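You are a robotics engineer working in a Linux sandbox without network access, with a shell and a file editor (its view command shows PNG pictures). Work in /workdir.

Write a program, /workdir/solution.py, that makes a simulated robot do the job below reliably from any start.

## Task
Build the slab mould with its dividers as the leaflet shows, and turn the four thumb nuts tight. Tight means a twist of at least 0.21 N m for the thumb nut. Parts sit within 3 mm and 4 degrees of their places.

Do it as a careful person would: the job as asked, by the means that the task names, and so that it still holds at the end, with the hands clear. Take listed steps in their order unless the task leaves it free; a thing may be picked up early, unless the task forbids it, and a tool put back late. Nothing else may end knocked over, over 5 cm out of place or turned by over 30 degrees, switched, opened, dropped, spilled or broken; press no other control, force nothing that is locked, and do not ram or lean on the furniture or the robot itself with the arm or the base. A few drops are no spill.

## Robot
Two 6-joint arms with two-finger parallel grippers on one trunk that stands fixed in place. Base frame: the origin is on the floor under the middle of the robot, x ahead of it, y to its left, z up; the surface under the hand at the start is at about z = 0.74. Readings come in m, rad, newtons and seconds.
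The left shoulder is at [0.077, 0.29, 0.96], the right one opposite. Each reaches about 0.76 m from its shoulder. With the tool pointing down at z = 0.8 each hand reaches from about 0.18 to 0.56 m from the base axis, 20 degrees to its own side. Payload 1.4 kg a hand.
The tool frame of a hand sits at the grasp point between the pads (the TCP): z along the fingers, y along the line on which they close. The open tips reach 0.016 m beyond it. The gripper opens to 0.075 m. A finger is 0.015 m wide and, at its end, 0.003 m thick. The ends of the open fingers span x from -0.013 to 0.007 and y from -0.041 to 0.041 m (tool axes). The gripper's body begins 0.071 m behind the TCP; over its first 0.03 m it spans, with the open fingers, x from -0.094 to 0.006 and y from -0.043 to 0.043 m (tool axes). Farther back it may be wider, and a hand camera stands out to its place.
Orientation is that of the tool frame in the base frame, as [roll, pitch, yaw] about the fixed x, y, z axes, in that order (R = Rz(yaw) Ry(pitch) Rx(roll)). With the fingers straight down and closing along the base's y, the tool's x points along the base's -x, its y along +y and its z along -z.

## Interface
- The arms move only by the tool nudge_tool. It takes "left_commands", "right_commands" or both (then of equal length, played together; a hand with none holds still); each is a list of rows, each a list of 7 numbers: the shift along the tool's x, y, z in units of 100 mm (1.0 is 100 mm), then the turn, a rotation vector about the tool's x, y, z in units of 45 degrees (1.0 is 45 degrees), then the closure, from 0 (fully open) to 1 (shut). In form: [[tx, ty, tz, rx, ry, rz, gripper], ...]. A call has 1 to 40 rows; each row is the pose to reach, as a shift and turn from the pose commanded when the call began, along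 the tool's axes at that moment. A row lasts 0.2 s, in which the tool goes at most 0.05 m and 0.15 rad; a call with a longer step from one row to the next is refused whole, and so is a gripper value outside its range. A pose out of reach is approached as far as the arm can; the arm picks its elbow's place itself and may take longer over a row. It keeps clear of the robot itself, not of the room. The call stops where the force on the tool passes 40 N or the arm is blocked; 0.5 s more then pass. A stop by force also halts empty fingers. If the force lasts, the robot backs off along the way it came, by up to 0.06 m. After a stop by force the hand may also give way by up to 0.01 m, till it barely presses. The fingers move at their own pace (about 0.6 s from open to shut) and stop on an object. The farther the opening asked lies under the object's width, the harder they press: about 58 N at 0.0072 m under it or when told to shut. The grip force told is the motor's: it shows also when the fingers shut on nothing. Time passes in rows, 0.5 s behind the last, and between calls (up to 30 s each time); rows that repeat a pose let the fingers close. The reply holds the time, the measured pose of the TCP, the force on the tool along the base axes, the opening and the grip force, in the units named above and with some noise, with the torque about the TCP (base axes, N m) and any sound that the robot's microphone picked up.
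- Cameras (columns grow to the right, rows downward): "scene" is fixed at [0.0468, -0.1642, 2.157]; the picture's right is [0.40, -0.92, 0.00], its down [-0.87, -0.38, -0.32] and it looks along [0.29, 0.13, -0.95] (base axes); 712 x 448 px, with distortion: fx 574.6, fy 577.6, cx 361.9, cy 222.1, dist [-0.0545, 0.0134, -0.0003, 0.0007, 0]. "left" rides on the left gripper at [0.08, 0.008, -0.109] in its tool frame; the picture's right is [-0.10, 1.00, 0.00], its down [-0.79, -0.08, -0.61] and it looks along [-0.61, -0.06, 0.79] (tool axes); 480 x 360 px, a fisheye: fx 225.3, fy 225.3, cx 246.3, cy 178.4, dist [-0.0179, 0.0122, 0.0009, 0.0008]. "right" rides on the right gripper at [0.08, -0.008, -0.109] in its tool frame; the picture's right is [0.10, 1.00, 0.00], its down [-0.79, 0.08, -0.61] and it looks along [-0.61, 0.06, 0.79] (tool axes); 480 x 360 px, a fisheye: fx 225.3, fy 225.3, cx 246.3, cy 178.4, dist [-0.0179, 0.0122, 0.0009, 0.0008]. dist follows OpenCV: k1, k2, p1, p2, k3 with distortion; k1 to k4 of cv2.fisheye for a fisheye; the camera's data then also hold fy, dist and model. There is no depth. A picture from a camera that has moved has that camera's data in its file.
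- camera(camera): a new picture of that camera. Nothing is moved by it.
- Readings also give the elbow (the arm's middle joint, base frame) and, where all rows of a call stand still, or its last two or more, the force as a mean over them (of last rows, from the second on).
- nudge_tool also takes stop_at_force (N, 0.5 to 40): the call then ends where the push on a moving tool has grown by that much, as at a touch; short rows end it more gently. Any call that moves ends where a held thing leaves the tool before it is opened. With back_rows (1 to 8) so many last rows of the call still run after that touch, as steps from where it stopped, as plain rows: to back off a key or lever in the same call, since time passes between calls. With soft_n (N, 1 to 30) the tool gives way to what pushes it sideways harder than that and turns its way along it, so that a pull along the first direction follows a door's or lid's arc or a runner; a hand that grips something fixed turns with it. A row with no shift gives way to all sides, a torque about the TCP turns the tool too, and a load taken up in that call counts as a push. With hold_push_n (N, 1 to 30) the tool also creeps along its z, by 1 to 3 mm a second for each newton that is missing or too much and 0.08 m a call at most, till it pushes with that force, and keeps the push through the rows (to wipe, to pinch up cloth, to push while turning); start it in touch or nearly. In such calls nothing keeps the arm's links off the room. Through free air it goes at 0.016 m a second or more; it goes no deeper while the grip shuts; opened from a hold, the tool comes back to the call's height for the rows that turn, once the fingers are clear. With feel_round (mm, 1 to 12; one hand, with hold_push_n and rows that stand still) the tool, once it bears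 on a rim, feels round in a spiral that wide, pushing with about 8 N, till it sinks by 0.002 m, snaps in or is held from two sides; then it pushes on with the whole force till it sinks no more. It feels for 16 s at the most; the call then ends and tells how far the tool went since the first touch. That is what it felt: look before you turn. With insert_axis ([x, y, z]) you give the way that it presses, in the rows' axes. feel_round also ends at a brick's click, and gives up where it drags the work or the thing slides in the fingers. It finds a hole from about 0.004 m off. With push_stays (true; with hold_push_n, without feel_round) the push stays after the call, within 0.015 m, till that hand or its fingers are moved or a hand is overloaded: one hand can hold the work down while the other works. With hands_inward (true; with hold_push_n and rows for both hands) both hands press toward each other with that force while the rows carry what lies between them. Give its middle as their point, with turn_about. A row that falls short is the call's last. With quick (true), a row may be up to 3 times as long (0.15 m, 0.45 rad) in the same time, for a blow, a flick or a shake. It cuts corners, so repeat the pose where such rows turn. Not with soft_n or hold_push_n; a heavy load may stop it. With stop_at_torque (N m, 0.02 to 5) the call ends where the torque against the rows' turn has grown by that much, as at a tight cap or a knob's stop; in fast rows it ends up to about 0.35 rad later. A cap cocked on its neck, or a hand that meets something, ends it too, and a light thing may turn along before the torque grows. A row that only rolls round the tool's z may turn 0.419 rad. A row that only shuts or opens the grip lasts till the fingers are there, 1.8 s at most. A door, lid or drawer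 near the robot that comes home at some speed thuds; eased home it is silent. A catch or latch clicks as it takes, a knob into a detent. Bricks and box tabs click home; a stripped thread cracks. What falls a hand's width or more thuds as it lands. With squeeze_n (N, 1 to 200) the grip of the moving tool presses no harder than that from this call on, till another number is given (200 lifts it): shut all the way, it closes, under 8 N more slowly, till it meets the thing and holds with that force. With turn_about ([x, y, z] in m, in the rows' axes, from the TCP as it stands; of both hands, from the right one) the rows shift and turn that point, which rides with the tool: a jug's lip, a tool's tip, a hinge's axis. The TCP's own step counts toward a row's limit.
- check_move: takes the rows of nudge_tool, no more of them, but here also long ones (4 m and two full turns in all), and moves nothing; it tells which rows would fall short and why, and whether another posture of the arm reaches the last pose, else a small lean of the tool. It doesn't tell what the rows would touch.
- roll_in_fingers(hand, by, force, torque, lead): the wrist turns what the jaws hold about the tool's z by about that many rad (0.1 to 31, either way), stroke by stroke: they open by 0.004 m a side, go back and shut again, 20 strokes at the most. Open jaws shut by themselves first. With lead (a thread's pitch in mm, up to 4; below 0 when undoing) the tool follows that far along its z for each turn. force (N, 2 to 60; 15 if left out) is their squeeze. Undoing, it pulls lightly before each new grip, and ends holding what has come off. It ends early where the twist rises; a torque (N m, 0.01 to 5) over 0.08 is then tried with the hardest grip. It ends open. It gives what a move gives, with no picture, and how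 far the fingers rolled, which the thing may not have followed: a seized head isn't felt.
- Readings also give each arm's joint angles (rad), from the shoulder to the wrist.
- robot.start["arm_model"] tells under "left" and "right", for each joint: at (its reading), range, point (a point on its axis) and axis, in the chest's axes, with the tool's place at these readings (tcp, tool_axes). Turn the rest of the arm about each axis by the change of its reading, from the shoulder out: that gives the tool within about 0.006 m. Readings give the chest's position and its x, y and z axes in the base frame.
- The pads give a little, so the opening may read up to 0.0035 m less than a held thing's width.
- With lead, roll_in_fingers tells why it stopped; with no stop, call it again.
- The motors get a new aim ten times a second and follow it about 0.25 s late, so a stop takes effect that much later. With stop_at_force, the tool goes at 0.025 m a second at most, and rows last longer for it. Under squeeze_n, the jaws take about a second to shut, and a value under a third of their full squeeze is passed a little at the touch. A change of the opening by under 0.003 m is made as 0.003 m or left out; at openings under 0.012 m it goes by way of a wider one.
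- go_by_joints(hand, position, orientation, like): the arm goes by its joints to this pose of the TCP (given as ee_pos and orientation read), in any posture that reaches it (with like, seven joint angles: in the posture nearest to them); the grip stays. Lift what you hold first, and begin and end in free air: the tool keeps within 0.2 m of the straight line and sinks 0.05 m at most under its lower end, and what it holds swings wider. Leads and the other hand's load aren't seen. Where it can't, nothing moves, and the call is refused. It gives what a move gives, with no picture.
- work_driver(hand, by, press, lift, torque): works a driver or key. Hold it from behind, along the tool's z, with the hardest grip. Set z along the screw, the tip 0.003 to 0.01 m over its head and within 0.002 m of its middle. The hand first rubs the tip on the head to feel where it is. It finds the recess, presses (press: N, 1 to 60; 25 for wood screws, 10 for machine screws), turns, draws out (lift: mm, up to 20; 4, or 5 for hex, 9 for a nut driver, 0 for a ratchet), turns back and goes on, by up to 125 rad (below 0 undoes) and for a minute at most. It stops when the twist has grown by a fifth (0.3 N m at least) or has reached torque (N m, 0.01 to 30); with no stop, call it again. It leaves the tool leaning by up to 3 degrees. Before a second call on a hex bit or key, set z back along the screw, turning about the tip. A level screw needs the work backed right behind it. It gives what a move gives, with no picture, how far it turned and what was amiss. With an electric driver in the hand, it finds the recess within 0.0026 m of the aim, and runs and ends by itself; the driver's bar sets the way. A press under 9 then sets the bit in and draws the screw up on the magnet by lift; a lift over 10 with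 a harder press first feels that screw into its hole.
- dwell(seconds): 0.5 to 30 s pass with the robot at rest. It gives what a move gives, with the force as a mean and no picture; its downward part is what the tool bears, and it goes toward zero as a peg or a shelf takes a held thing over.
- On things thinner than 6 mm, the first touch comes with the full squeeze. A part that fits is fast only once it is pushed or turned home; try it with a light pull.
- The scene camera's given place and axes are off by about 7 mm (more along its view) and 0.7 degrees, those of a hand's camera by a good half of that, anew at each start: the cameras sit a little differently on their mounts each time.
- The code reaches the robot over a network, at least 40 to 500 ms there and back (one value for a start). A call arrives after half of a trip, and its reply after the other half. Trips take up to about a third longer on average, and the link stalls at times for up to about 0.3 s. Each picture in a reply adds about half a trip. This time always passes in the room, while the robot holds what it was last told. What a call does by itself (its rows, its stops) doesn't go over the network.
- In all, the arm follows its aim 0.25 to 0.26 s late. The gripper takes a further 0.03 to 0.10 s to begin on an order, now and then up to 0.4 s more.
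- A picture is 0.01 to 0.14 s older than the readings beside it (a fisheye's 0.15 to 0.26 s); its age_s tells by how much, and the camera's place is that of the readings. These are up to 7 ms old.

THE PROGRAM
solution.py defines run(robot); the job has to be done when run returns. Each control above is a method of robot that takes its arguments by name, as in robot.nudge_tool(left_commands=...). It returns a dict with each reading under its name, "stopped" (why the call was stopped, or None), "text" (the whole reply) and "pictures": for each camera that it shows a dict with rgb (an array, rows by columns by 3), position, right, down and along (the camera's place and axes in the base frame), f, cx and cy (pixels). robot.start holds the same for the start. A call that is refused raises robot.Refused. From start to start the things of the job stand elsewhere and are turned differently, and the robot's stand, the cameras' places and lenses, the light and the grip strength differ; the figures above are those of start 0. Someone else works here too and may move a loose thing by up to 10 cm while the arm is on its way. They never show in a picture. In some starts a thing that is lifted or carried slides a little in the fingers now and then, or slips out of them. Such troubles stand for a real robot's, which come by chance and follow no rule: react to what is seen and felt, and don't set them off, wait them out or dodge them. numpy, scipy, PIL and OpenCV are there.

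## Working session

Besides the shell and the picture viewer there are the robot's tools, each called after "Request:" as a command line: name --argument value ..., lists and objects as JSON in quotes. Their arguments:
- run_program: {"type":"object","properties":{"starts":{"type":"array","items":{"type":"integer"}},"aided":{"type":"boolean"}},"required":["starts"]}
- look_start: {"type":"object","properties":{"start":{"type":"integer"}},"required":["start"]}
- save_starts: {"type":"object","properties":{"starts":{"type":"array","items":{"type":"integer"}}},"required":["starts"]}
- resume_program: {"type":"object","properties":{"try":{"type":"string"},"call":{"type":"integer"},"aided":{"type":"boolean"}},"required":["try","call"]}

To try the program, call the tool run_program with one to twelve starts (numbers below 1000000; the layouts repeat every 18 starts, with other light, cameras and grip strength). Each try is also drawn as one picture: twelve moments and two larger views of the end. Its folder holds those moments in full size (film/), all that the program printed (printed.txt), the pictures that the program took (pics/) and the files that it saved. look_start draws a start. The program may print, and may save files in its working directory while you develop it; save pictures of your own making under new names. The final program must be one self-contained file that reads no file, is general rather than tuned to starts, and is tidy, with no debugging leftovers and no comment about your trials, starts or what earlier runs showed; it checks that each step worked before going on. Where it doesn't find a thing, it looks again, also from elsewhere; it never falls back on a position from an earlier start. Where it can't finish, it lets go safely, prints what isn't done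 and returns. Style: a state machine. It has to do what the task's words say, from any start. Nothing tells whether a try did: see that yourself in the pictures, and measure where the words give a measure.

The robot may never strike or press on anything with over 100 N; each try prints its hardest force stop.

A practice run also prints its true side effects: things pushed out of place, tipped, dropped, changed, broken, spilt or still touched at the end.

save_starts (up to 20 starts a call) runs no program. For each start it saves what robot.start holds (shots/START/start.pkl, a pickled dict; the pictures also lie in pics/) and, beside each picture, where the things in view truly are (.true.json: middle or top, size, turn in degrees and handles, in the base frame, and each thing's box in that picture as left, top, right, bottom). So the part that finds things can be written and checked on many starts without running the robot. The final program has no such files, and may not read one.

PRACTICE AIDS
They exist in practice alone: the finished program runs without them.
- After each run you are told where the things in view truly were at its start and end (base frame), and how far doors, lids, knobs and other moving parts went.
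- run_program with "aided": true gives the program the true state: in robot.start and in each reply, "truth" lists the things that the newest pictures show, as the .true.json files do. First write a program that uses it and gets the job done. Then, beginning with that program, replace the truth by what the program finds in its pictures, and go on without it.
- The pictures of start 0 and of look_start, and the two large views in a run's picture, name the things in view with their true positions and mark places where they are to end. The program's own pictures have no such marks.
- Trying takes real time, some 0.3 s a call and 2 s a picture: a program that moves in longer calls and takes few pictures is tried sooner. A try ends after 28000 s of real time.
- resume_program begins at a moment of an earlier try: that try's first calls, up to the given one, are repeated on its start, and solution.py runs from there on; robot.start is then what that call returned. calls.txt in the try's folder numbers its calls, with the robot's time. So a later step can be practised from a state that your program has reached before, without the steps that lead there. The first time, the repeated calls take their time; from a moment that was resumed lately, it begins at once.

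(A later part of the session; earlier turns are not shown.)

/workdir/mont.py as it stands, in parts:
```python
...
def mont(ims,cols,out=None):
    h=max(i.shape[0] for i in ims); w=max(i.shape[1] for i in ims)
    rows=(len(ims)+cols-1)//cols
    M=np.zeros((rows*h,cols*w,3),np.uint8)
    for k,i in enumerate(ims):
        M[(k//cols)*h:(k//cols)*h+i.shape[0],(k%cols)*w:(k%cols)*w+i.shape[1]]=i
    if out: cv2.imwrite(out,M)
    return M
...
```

View /workdir/v/a.png

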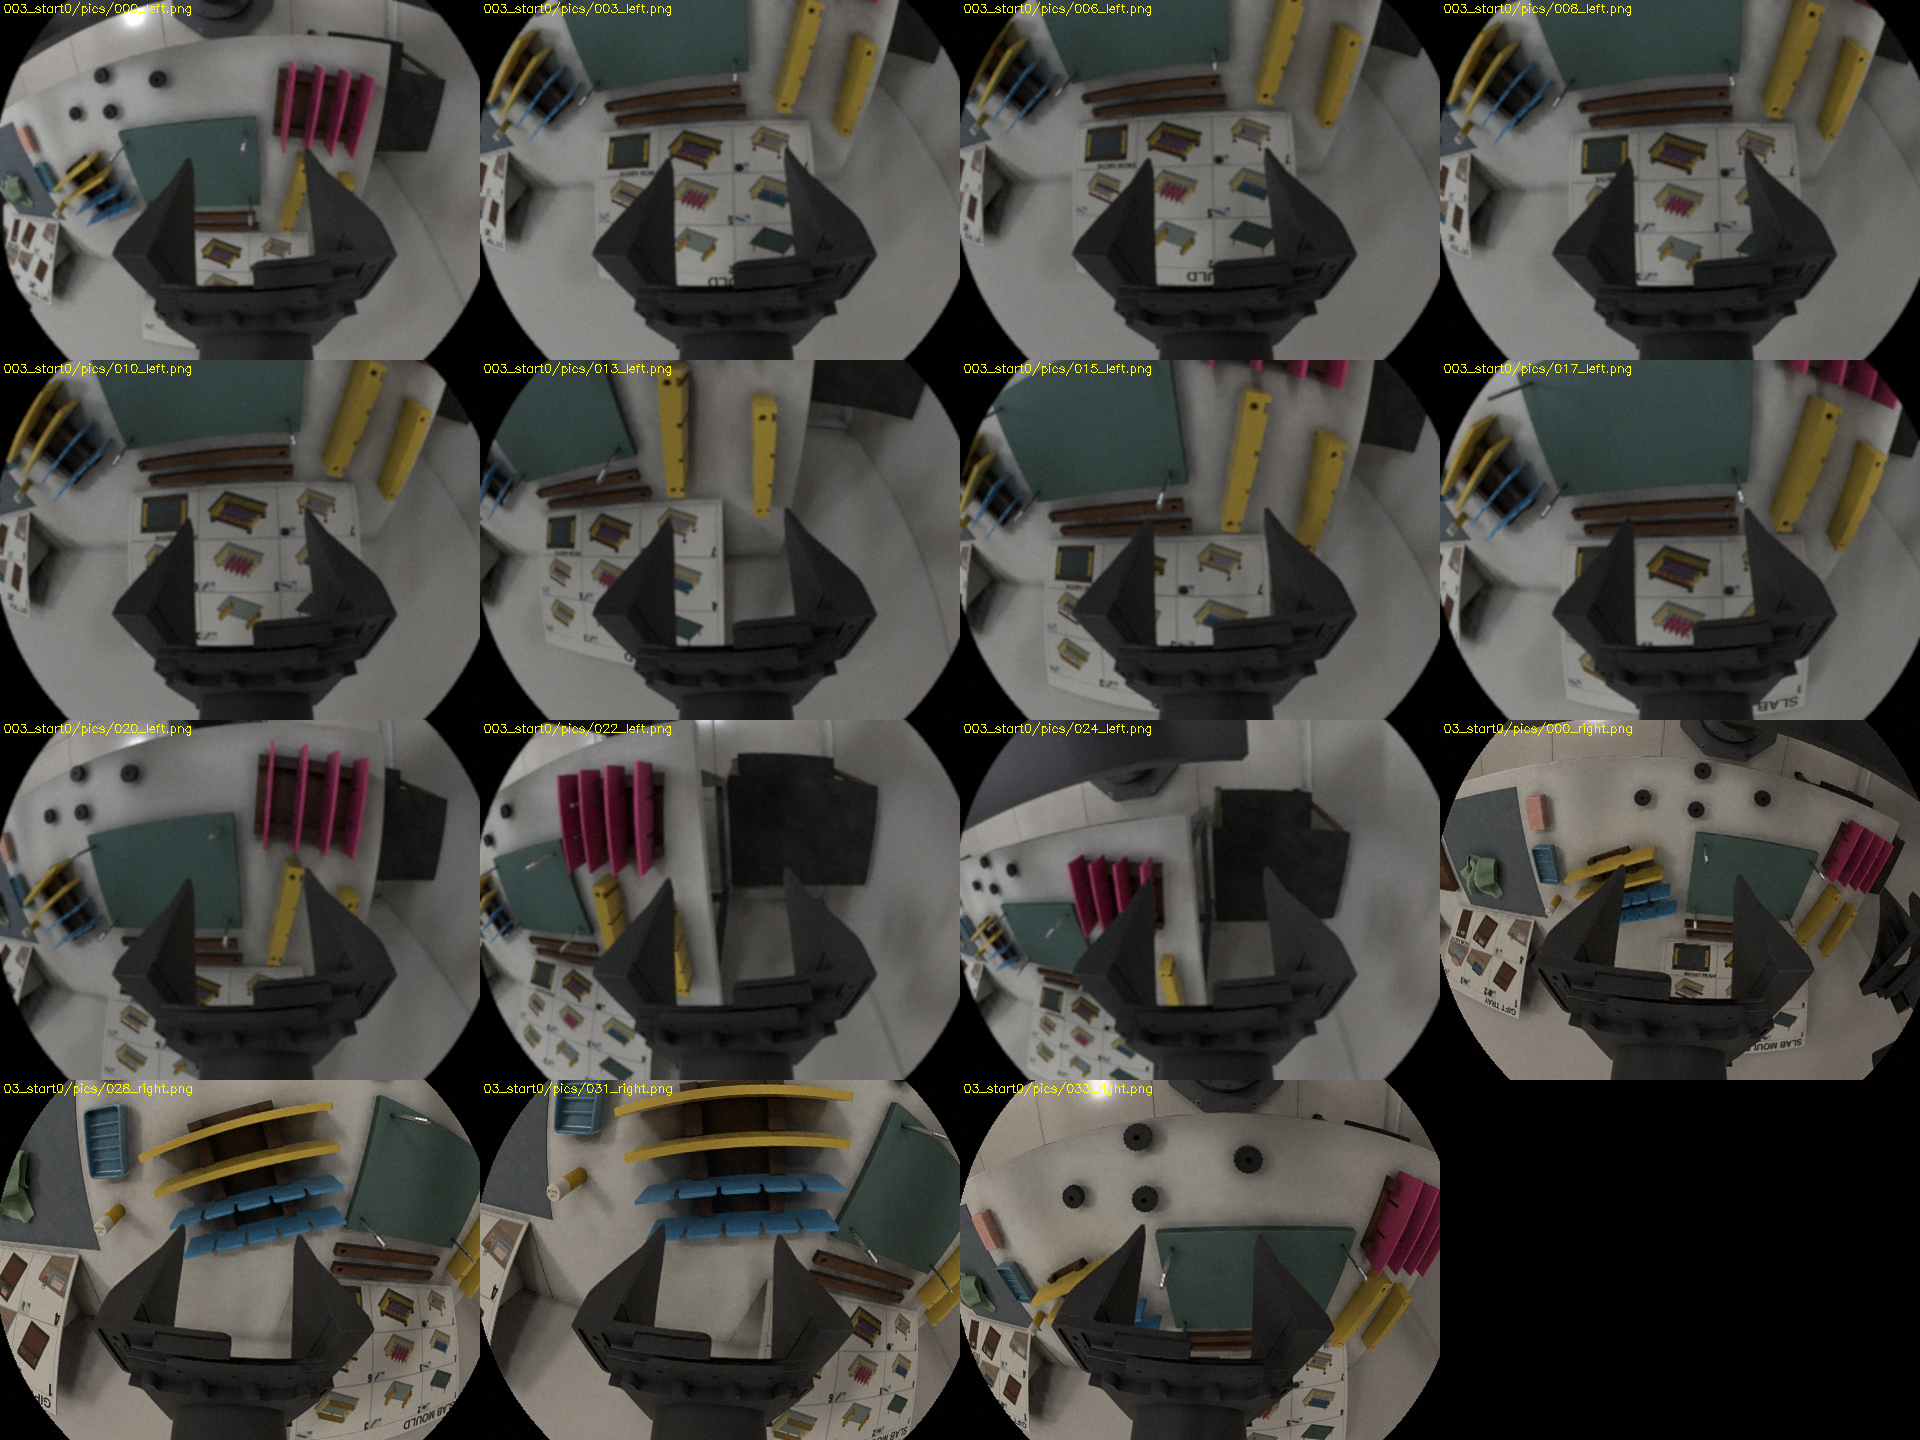

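```bash
cd /workdir; cat > lib.py <<'E'
import numpy as np, pickle
from scipy.spatial.transform import Rotation as Ro
def rot(w): return Ro.from_rotvec(w).as_matrix()
def rvec(R): return Ro.from_matrix(R).as_rotvec()
def Rz(a): return rot([0,0,a])
D=np.pi/180
R0=np.diag([-1.,1,-1])
def Rt(yaw,pitch=0,roll=0): return Rz(yaw*D)@rot([0,-pitch*D,0])@rot([roll*D,0,0])@R0
def wrap(a): return (a+np.pi)%(2*np.pi)-np.pi
def pose(r,h): return np.array(r[h+'_ee_pos']), Ro.from_euler('xyz',r[h+'_orientation']).as_matrix()
class Kin:
    def __init__(s,start,h):
        m=start['arm_model'][h]; c=np.array(start['chest position'])
        s.at=np.array(m['at']); s.P=np.array(m['point'])+c; s.A=np.array(m['axis'],float); s.rng=np.array(m['range'])
        s.tcp=np.array(m['tcp'])+c; s.Rm=Ro.from_matrix(np.array(m['tool_axes']).T).as_matrix()
        P,A=s.P,s.A
        s.b=P[0,:2]; s.zs=P[1,2]
        W=P[6]+A[6]*((P[5]-P[6])@A[6]); s.w=s.Rm.T@(W-s.tcp)
        s.a1=np.linalg.norm(P[1,:2]-s.b); s.L1=np.linalg.norm(P[3]-P[1]); s.L2=np.linalg.norm(P[4]-P[3]); s.L3=np.linalg.norm(W-P[4])
        s.sg=np.ones(6); s.off=np.zeros(6); idx=[0,1,3,4,5,6]; s.idx=idx
        g0=s.geo(s.tcp,s.Rm)[0]
        for k,i in enumerate(idx):
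            q=s.at.copy(); q[i]+=0.02; s.sg[k]=np.sign(wrap(s.geo(*s.fk(q))[0][k]-g0[k]))
        s.off=s.at[idx]-s.sg*g0
    def fk(s,q):
        p,R=s.tcp,s.Rm
        for i in range(6,-1,-1):
            if i==2: continue
            Q=rot(s.A[i]*(q[i]-s.at[i])); p=s.P[i]+Q@(p-s.P[i]); R=Q@R
        return p,R
    def geo(s,p,R):
        W=p+R@s.w; d=W[:2]-s.b; az=np.arctan2(d[1],d[0]); r=np.hypot(*d)
        Rl=Rz(-az)@R; z=Rl[:,2]
        gam=np.arctan2(z[0],-z[2]); lat=np.arcsin(z[1])
        u=r-s.a1-s.L3*np.sin(gam); v=W[2]-s.zs+s.L3*np.cos(gam); L=np.hypot(u,v)
        Lc=min(L,s.L1+s.L2-1e-6)
        al=np.arctan2(u,v)-np.arccos(np.clip((s.L1**2+Lc**2-s.L2**2)/(2*s.L1*Lc),-1,1))
        el=np.pi-np.arccos(np.clip((s.L1**2+s.L2**2-Lc**2)/(2*s.L1*s.L2),-1,1))
        e=np.array([-np.cos(gam),0,-np.sin(gam)]); x=Rl[:,0]
        ro=np.arctan2(np.cross(e,x)@z,e@x)
        return np.array([az,al,el,np.pi-gam-al-el,lat,ro]),s.L1+s.L2-L
    def ik(s,p,R):
        g,sl=s.geo(np.array(p,float),R); q=s.sg*g+s.off; r=s.rng[s.idx]
        return q,sl,np.min(np.minimum(q-r[:,0],r[:,1]-q))
class Bot:
    def __init__(s,robot):
        s.robot=robot; s.r=robot.start
        st=robot.start if 'arm_model' in robot.start else pickle.load(open('/workdir/shots/0/start.pkl','rb'))
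        s.k={h:Kin(st,h) for h in('left','right')}; s.g={h:(0 if s.r[h+'_gripper_width']>0.07 else 1) for h in s.k}; s.n=0
    def go(s,h,p,R=None,g=None,v=0.04,hold=0,**kw):
        p0,Rc=pose(s.r,h); p=np.array(p,float); R=Rc if R is None else R
        if g is not None: s.g[h]=g
        q,sl,m=s.k[h].ik(p,R)
        if sl<0 or m<0: print('UNREACH',h,p,round(sl,3),np.round(q,2)); return s.r
        d=Rc.T@(p-p0); w=rvec(Rc.T@R)
        n=int(max(np.linalg.norm(d)/v,np.linalg.norm(w)/0.13))+1
        rows=[list(d*10*k/n)+list(w/(np.pi/4)*k/n)+[s.g[h]] for k in range(1,n+1)]
        rows+=[rows[-1]]*hold
        r=s.r=s.robot.nudge_tool(**{h+'_commands':rows},**kw)
        pm,Rm=pose(r,h)
        print('go',h,np.round(p,3),'err',np.round((pm-p)*1e3,1),np.round(rvec(Rm@R.T)/D,2),r['stopped'],r['t'],'F',r[h+'_wrist_force'],'w',r[h+'_gripper_width'],r[h+'_gripper_force'])
        return r
    def grip(s,h,g,**kw):
        s.g[h]=g; r=s.r=s.robot.nudge_tool(**{h+'_commands':[[0]*6+[g]]},**kw)
        print('grip',h,r[h+'_gripper_width'],r[h+'_gripper_force'],r[h+'_ee_pos'],r[h+'_wrist_force']); return r
    def snap(s,h):
        r=s.robot.camera(camera=h); s.n+=1
        pickle.dump((dict(r),dict(s.r)),open(f'snap{s.n:03d}_{h}.pkl','wb')); return r['pictures'][h]
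E
python3 - <<'E'
import sys; sys.path.insert(0,'/workdir')
from lib import *
for s in (0,1,5):
  st=pickle.load(open(f'/workdir/shots/{s}/start.pkl','rb'))
  for h in ('left','right'):
    k=Kin(st,h); print(h,k.b,k.zs,np.round([k.a1,k.L1,k.L2,k.L3],4),k.w.round(4),k.sg,k.off.round(3))
print(k.ik([0.5324,-0.28,0.871],Rt(11)))
import cv2
for s in range(18):
    print(s,[round(float(np.percentile(np.abs(cv2.Laplacian(cv2.GaussianBlur(cv2.imread(f'/workdir/shots/{s}/pics/000_{c}.png',0).astype('f4'),(0,0),0.7),-1)),99.5)),1) for c in('left','right','scene')],end=' ')
E
```

```text
left [0.0603 0.3003] 0.9598 [0.02   0.264  0.2523 0.074 ] [-0.0439  0.     -0.1664] [-1.  1.  1.  1.  1. -1.] [-0.     0.     0.24  -0.24   1.571 -0.   ]
right [ 0.0603 -0.2997] 0.9598 [0.02   0.264  0.2522 0.0741] [-0.044  -0.     -0.1663] [ 1.  1.  1.  1. -1.  1.] [-0.    -0.     0.24  -0.24   1.571 -0.   ]
left [0.0599 0.3001] 0.96 [0.02   0.264  0.2522 0.074 ] [-0.044   0.     -0.1663] [-1.  1.  1.  1.  1. -1.] [ 0.    -0.     0.241 -0.24   1.571 -0.   ]
right [ 0.0599 -0.2999] 0.96 [0.02   0.264  0.2523 0.0739] [-0.044   0.     -0.1663] [ 1.  1.  1.  1. -1.  1.] [-0.    -0.     0.24  -0.24   1.571 -0.   ]
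left [0.06 0.3 ] 0.96 [0.02   0.264  0.2523 0.074 ] [-0.044   0.     -0.1663] [-1.  1.  1.  1.  1. -1.] [ 0.000e+00  1.000e-03  2.390e-01 -2.400e-01  1.571e+00  0.000e+00]
right [ 0.06 -0.3 ] 0.96 [0.02   0.264  0.2523 0.074 ] [-0.044   0.     -0.1664] [ 1.  1.  1.  1. -1.  1.] [-0.     0.     0.24  -0.24   1.571 -0.   ]
(array([ 0.05498891,  1.27308126,  0.24384215,  1.62470926,  1.57085817,
       -0.13699123]), np.float64(-0.0026434228222169676), np.float64(-0.08881925688400716))
0 [19.4, 40.6, 35.0] 1 [25.1, 41.5, 32.0] 2 [34.7, 43.9, 44.2] 3 [40.8, 48.6, 36.9] 4 [41.4, 22.4, 35.8] 5 [21.8, 38.3, 40.9] 6 [32.6, 34.3, 25.8] 7 [26.1, 43.7, 33.1] 8 [17.9, 30.1, 38.1] 9 [26.1, 22.6, 40.2] 10 [22.4, 41.4, 30.2] 11 [29.7, 27.7, 32.1] 12 [32.4, 24.5, 31.7] 13 [39.2, 28.0, 26.6] 14 [21.1, 58.2, 38.8] 15 [30.7, 33.1, 39.5] 16 [32.0, 40.2, 44.0] 17 [28.8, 51.6, 38.1] 
```

```bash
cd /workdir; cat > solution.py <<'E'
import sys; sys.path.insert(0,'/workdir')
from lib import *
def run(robot):
    b=Bot(robot)
    b.go('left',[0.25,0.45,0.97],Rt(0))
    h='right'
    b.go(h,[0.45,-0.15,0.95],Rt(20,20))
    for p,R in [([0.6,-0.1,0.97],Rt(20,45)),([0.62,-0.08,0.91],Rt(20,48)),([0.58,0.02,0.92],Rt(30,48)),([0.55,0.08,0.92],Rt(38,48)),([0.56,-0.02,0.99],Rt(30,42))]:
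        b.go(h,p,R); b.snap(h)
    b.go(h,[0.4,-0.1,0.92],Rt(0,0)); b.snap(h)
    b.go(h,[0.45,-0.11,0.87],Rt(0,10)); b.snap(h)
    b.go(h,[0.45,-0.11,0.87],Rt(90,0)); b.snap(h)
    b.go(h,[0.3,-0.3,0.87],Rt(20,0)); b.snap(h)
    b.go(h,[0.38,-0.32,0.83],Rt(20,20)); b.snap(h)
    b.go(h,[0.44,-0.32,0.83],Rt(20,20)); b.snap(h)
    b.go(h,[0.44,-0.32,0.84],Rt(-69,0)); b.snap(h)
    b.go(h,[0.5,-0.32,0.82],Rt(-69,0)); b.snap(h)
    b.go(h,[0.3,-0.15,0.87],Rt(0,0))
    b.go(h,[0.28,-0.14,0.78],Rt(0,0)); b.snap(h)
    b.go(h,[0.28,-0.3,0.9],Rt(0,0))
E
```

```text
(no output)
```

Request:
run_program --starts '[0]'

```text
start 0: the program ran to its end; ended at 42 s after 32 calls; force stops 0; side effects: none; picture: runs/004_start0/film.png
truly, at the start (base frame, m): slab mould base middle [0.457, -0.002, 0.784], turned -90.0 degrees; grooved end wall middle [0.522, 0.196, 0.762], turned 170.0 degrees; side wall middle [0.437, -0.3, 0.768], turned -69.0 degrees; long divider middle [0.52, -0.267, 0.768], turned -69.0 degrees; clamp bar middle [0.591, -0.007, 0.746], turned -89.0 degrees; grooved end wall middle [0.57, 0.3, 0.762], turned -179.0 degrees; side wall middle [0.479, -0.284, 0.768], turned -69.0 degrees; long divider middle [0.562, -0.251, 0.768], turned -69.0 degrees; clamp bar middle [0.628, 0.0, 0.746], turned -90.0 degrees; short divider middle [0.353, 0.296, 0.768], turned -7.0 degrees; short divider middle [0.348, 0.256, 0.768], turned -7.0 degrees; short divider middle [0.344, 0.216, 0.768], turned -7.0 degrees; short divider middle [0.339, 0.177, 0.768], turned -7.0 degrees; thumb nut middle [0.279, -0.025, 0.748], turned -43.0 degrees; thumb nut middle [0.304, -0.233, 0.748], turned -83.0 degrees; thumb nut middle [0.248, -0.136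, 0.748], turned -173.0 degrees
truly, at the end (base frame, m): slab mould base middle [0.457, -0.002, 0.784], turned -90.0 degrees; grooved end wall middle [0.522, 0.196, 0.762], turned 170.0 degrees; side wall middle [0.437, -0.3, 0.768], turned -69.0 degrees; long divider middle [0.52, -0.267, 0.768], turned -69.0 degrees; clamp bar middle [0.591, -0.007, 0.746], turned -89.0 degrees; grooved end wall middle [0.57, 0.3, 0.762], turned -179.0 degrees; side wall middle [0.479, -0.284, 0.768], turned -69.0 degrees; long divider middle [0.562, -0.251, 0.768], turned -69.0 degrees; clamp bar middle [0.628, 0.0, 0.746], turned -90.0 degrees; short divider middle [0.353, 0.296, 0.768], turned -7.0 degrees; short divider middle [0.348, 0.256, 0.768], turned -7.0 degrees; short divider middle [0.344, 0.216, 0.768], turned -7.0 degrees; short divider middle [0.339, 0.177, 0.768], turned -7.0 degrees; thumb nut middle [0.279, -0.025, 0.748], turned -43.0 degrees; thumb nut middle [0.304, -0.233, 0.748], turned -83.0 degrees; thumb nut middle [0.248, -0.136, 0.748], turned -173.0 degrees
go left [0.25 0.45 0.97] err [-1.4  1.7 -0.5] [0.21 0.4  0.21] None 2.5 F [-0.3, -0.2, 0.0] w 0.0749 0.0
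go right [ 0.45 -0.15  0.95] err [-0.1 -2.1  2. ] [-0.02 -0.   -0.44] None 4.3 F [-0.4, 0.2, 1.2] w 0.0749 0.0
go right [ 0.6  -0.1   0.97] err [-0.3  1.2 -1.6] [-0.28  0.35  0.06] None 6.0 F [-2.6, -1.3, -1.0] w 0.0749 0.0
go right [ 0.62 -0.08  0.91] err [-1.5  1.1  3.5] [ 0.19 -0.56  0.7 ] None 7.7 F [0.1, 1.1, 0.6] w 0.0749 0.1
go right [0.58 0.02 0.92] err [ 2.9  0.4 -0.9] [ 0.09 -0.03 -0.1 ] None 9.6 F [-1.6, -1.6, -0.2] w 0.0749 0.0
go right [0.55 0.08 0.92] err [0.8 0.2 0.3] [ 0.32 -0.13 -0.93] None 11.4 F [-2.7, -2.2, -0.9] w 0.0749 0.0
go right [ 0.56 -0.02  0.99] err [0.3 1.3 0.7] [-0.17  0.24  0.38] None 13.5 F [-1.6, -1.2, -0.6] w 0.0749 0.0
go right [ 0.4  -0.1   0.92] err [ 1.7 -2.8 -4.8] [-0.2  -0.12  0.89] None 16.4 F [2.0, 0.9, -0.1] w 0.0749 0.1
go right [ 0.45 -0.11  0.87] err [-3.7  2.1  1.7] [ 0.32  0.26 -0.55] None 18.1 F [1.0, 1.0, -0.3] w 0.0749 0.1
go right [ 0.45 -0.11  0.87] err [ 2.2 -1.1 -0.4] [-0.23  0.09 -0.3 ] None 22.2 F [1.9, 0.2, -0.6] w 0.0749 0.0
go right [ 0.3  -0.3   0.87] err [ 1.7 -1.8 -0.9] [-0.29  0.2   0.6 ] None 25.6 F [1.9, 0.3, 0.3] w 0.0749 0.0
go right [ 0.38 -0.32  0.83] err [-0.2  0.2  3.1] [ 0.08  0.03 -0.68] None 27.6 F [-0.2, 0.6, 0.8] w 0.0749 0.0
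go right [ 0.44 -0.32  0.83] err [ 1.4 -0.5 -1.3] [-0.01 -0.55  0.02] None 29.3 F [-0.9, -1.1, 0.3] w 0.0749 0.0
go right [ 0.44 -0.32  0.84] err [-1.6  1.2  0.6] [-0.07 -0.13  0.61] None 33.3 F [-1.1, -0.1, -0.4] w 0.0749 0.0
go right [ 0.5  -0.32  0.82] err [-1.3 -0.1 -0.6] [0.18 0.17 0.21] None 35.0 F [-2.2, -0.2, 0.2] w 0.0749 0.0
go right [ 0.3  -0.15  0.87] err [ 2.6  3.3 -0.7] [ 0.21  0.28 -1.07] None 38.3 F [-1.0, -0.6, 0.0] w 0.0749 0.0
go right [ 0.28 -0.14  0.78] err [ 0.  -2.3  2.1] [ 0.21 -0.29  0.72] None 39.8 F [-0.3, -0.5, 0.2] w 0.0749 0.1
go right [ 0.28 -0.3   0.9 ] err [-0.2  1.2 -0.5] [-0.38  0.12 -0.21] None 42.1 F [-0.5, 0.8, -0.4] w 0.0749 0.0
```

```bash
cd /workdir; cat > cam.py <<'E'
import numpy as np, cv2, pickle, glob
def proj_cam(pic,X):
    """camera-frame points -> pixels"""
    k=pic['dist']; fy=pic['fy']
    if pic['model']=='fisheye':
        r=np.hypot(X[...,0],X[...,1]); th=np.arctan2(r,X[...,2]); t2=th*th
        s=th*(1+t2*(k[0]+t2*(k[1]+t2*(k[2]+t2*k[3]))))/np.maximum(r,1e-12)
        x,y=X[...,0]*s,X[...,1]*s
    else:
        a,b=X[...,0]/X[...,2],X[...,1]/X[...,2]; r2=a*a+b*b; s=1+r2*(k[0]+r2*(k[1]+r2*k[4]))
        x=a*s+2*k[2]*a*b+k[3]*(r2+2*a*a); y=b*s+k[2]*(r2+2*b*b)+2*k[3]*a*b
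    return np.stack([pic['f']*x+pic['cx'],fy*y+pic['cy']],-1)
def camR(pic):
    U,_,V=np.linalg.svd(np.stack([pic['right'],pic['down'],pic['along']],1)); return U@V
def proj(pic,X): return proj_cam(pic,(np.asarray(X)-pic['position'])@camR(pic))
def rays_cam(pic,uv):
    uv=np.asarray(uv,float); x=(uv[...,0]-pic['cx'])/pic['f']; y=(uv[...,1]-pic['cy'])/pic['fy']; k=pic['dist']
    if pic['model']=='fisheye':
        d=np.hypot(x,y); th=d.copy()
        for _ in range(8):
            t2=th*th; th=d/(1+t2*(k[0]+t2*(k[1]+t2*(k[2]+t2*k[3]))))
        s=np.sin(th)/np.maximum(d,1e-12); return np.stack([x*s,y*s,np.cos(th)],-1)
    a,b=x.copy(),y.copy()
    for _ in range(8):
        r2=a*a+b*b; s=1+r2*(k[0]+r2*(k[1]+r2*k[4])); a,b=(x-2*k[2]*a*b-k[3]*(r2+2*a*a))/s,(y-k[2]*(r2+2*b*b)-2*k[3]*a*b)/s
    v=np.stack([a,b,np.ones_like(a)],-1); return v/np.linalg.norm(v,axis=-1,keepdims=True)
def rays(pic,uv): return rays_cam(pic,uv)@camR(pic).T
def load(run,n):
    f=glob.glob(f'/workdir/runs/{run:03d}_*/snap{n:03d}_*.pkl')[0]; r,r0=pickle.load(open(f,'rb'))
    return list(r['pictures'].values())[0],r0
def bgr(pic,gain=1.0): return np.clip(pic['rgb'][...,::-1].astype('f4')*gain,0,255).astype('u1')
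E
python3 - <<'E'
from cam import *; from mont import mont
ims=[cv2.resize(cv2.rotate(bgr(load(4,n)[0],1.4),cv2.ROTATE_180),None,fx=2,fy=2,interpolation=cv2.INTER_CUBIC) for n in (1,2,3,4)]
mont(ims,2,'v/a.png')
E
```

```text
(no output)
```

View /workdir/v/a.png

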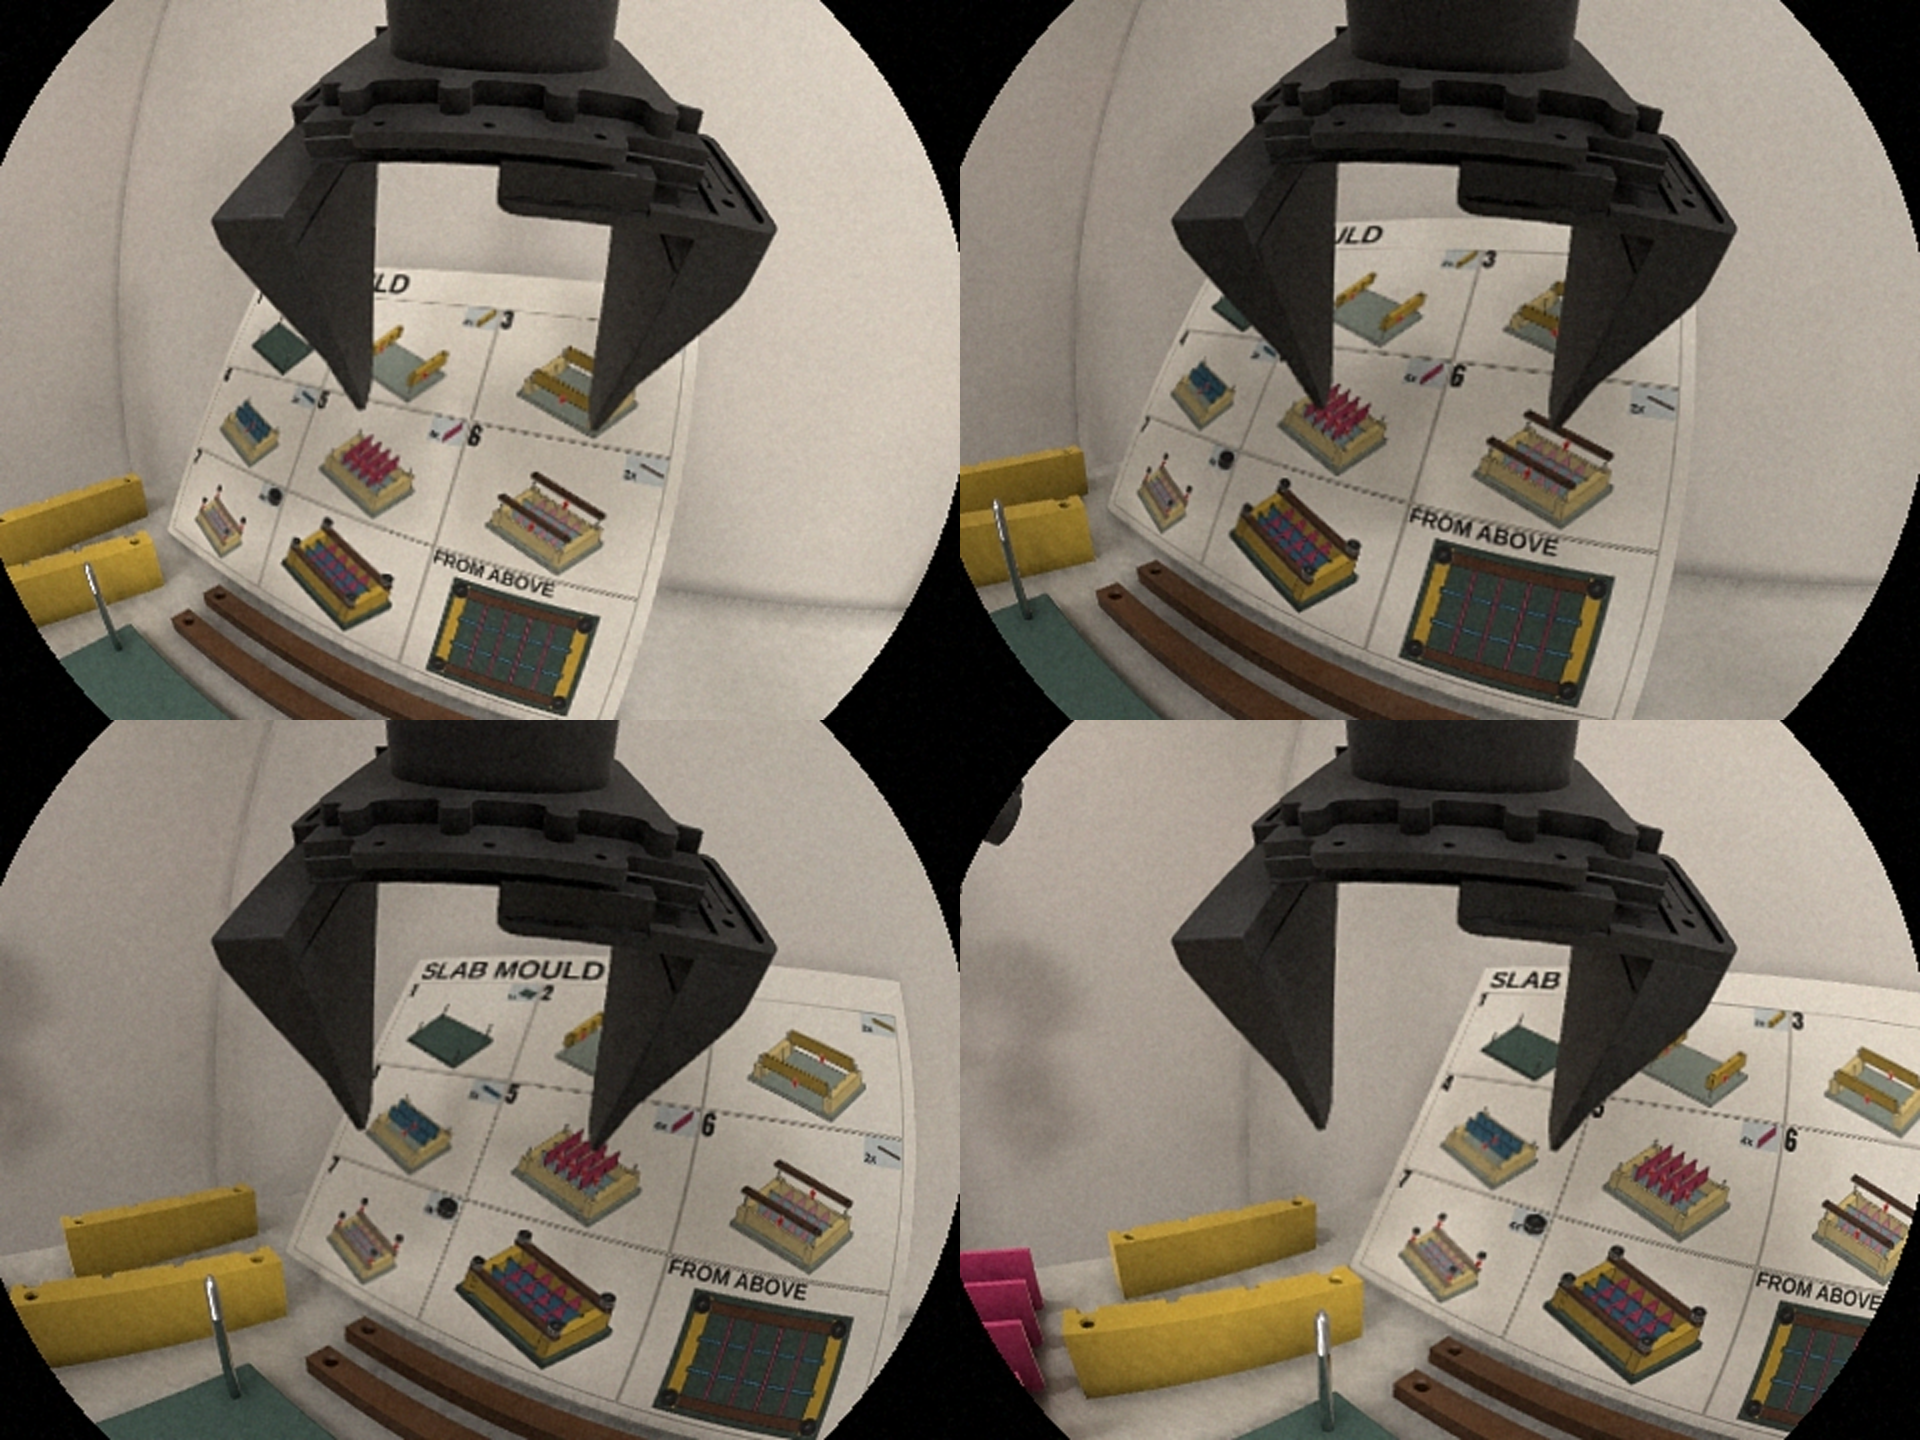

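```bash
cd /workdir; python3 - <<'E'
from cam import *; from mont import mont
ims=[cv2.resize(cv2.rotate(bgr(load(4,n)[0],1.7),cv2.ROTATE_180)[120:],None,fx=2,fy=2,interpolation=cv2.INTER_CUBIC) for n in (7,9,10,11,13,14)]
mont(ims,2,'v/a.png')
E
```

```text
(no output)
```

View /workdir/v/a.png

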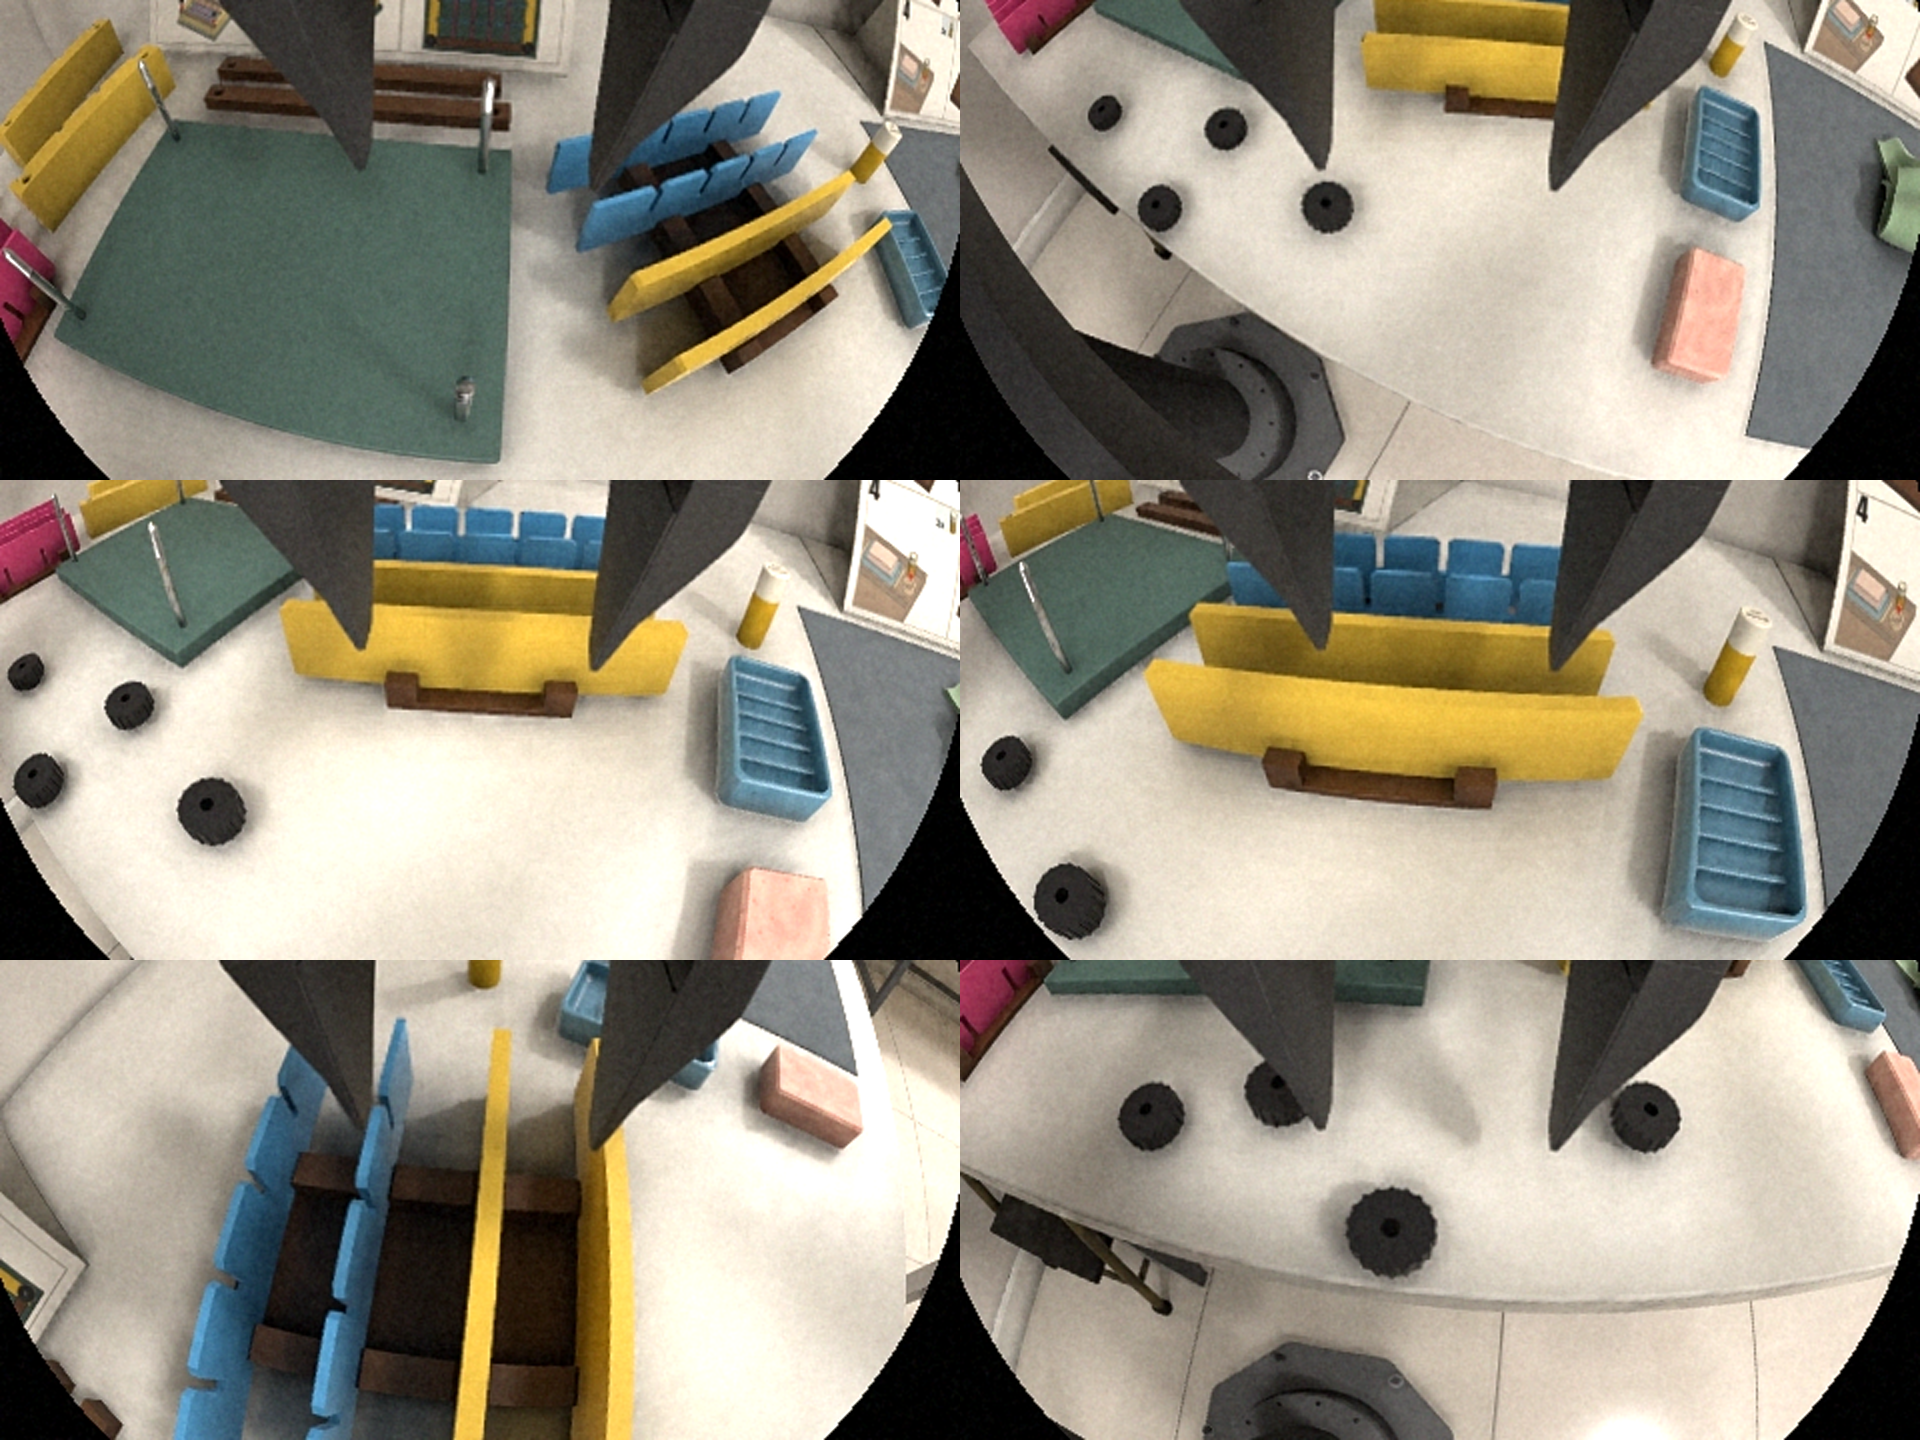

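```bash
cd /workdir; cat > solution.py <<'E'
import sys; sys.path.insert(0,'/workdir')
from lib import *
def run(robot):
    b=Bot(robot); T=robot.start['truth']; rng=np.random.default_rng(1)
    base=[t for t in T if t['name'].startswith('slab')][0]; c=np.array(base['centre']); c[2]=0.75
    home={'left':[0.25,0.45,0.97],'right':[0.25,-0.45,0.97]}
    for h in home: b.go(h,home[h],Rt(0))
    b.snap('scene')
    for h in ('left','right'):
        n=0; s=1 if h=='left' else -1
        while n<24:
            p=np.array([rng.uniform(0.3,0.62),rng.uniform(-0.3,0.3),rng.uniform(0.87,0.98)])
            R=Rz(rng.uniform(-100,100)*D); 
            az=np.arctan2(p[1]-s*0.3,p[0]-0.06); t=rng.uniform(-5,35)*D
            R=rot(t*np.array([np.sin(az),-np.cos(az),0]))@rot([rng.normal()*0.12,rng.normal()*0.12,0])@R@R0
            q,sl,m=b.k[h].ik(p,R)
            cam=p+R@[0.08,0,-0.109]; al=R@[-0.5,0,0.866]; d=c-cam; d/=np.linalg.norm(d)
            if sl<0.005 or m<0.05 or d@al<np.cos(28*D) or cam[2]<0.89: continue
            p0,Rc=pose(b.r,h); w=rvec(R@Rc.T)
            ok=all(min(b.k[h].ik(p0+(p-p0)*u,rot(w*u)@Rc)[1:])>0.0 for u in np.linspace(0.1,1,10))
            if not ok: continue
            b.go(h,p,R,hold=1,g=[0,0.5,1][n%3]); b.snap(h); n+=1
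        if h=='left':
            for t in T:
                if t['name'].startswith('groov') or t is [u for u in T if u['name'].startswith('short')][1]:
                    p=np.array(t['centre']); 
                    for dx,dy,yaw,pit in [(-0.03,0,0,20),(0.0,0.0,0,30),(-0.03,0.0,-60,15),(-0.03,0,50,15)]:
                        q=[p[0]+dx,p[1]+dy,0.835]; R=rot([0,-pit*D,0])@Rt(yaw)
                        if min(b.k[h].ik(q,R)[1:])>0:
                            b.go(h,[q[0]-0.03,q[1],0.87],R,g=0); b.go(h,q,R,hold=1); b.snap(h); b.go(h,[q[0]-0.03,q[1],0.87],R)
            b.go(h,[0.35,0.25,0.95],Rt(0))
        b.go(h,home[h],Rt(0),g=0)
    # can the base slide?
    h='right'; R=Rt(0,25); p=np.array([c[0]-0.02,c[1],0.87])
    b.go(h,p,R,g=1); b.go(h,p-[0,0,0.09],R); b.snap(h)
    b.go(h,p-[0,0,0.135],R,stop_at_force=12); b.snap(h)
    p=pose(b.r,h)[0]
    b.go(h,p-[0,0,0.01],R); b.snap(h)
    p=pose(b.r,h)[0]
    b.go(h,p-[0.04,0,0.0],R,v=0.008); b.snap(h)
    p=pose(b.r,h)[0]
    b.go(h,p+[0,0,0.12],R); b.snap(h)
E
```

```text
(no output)
```

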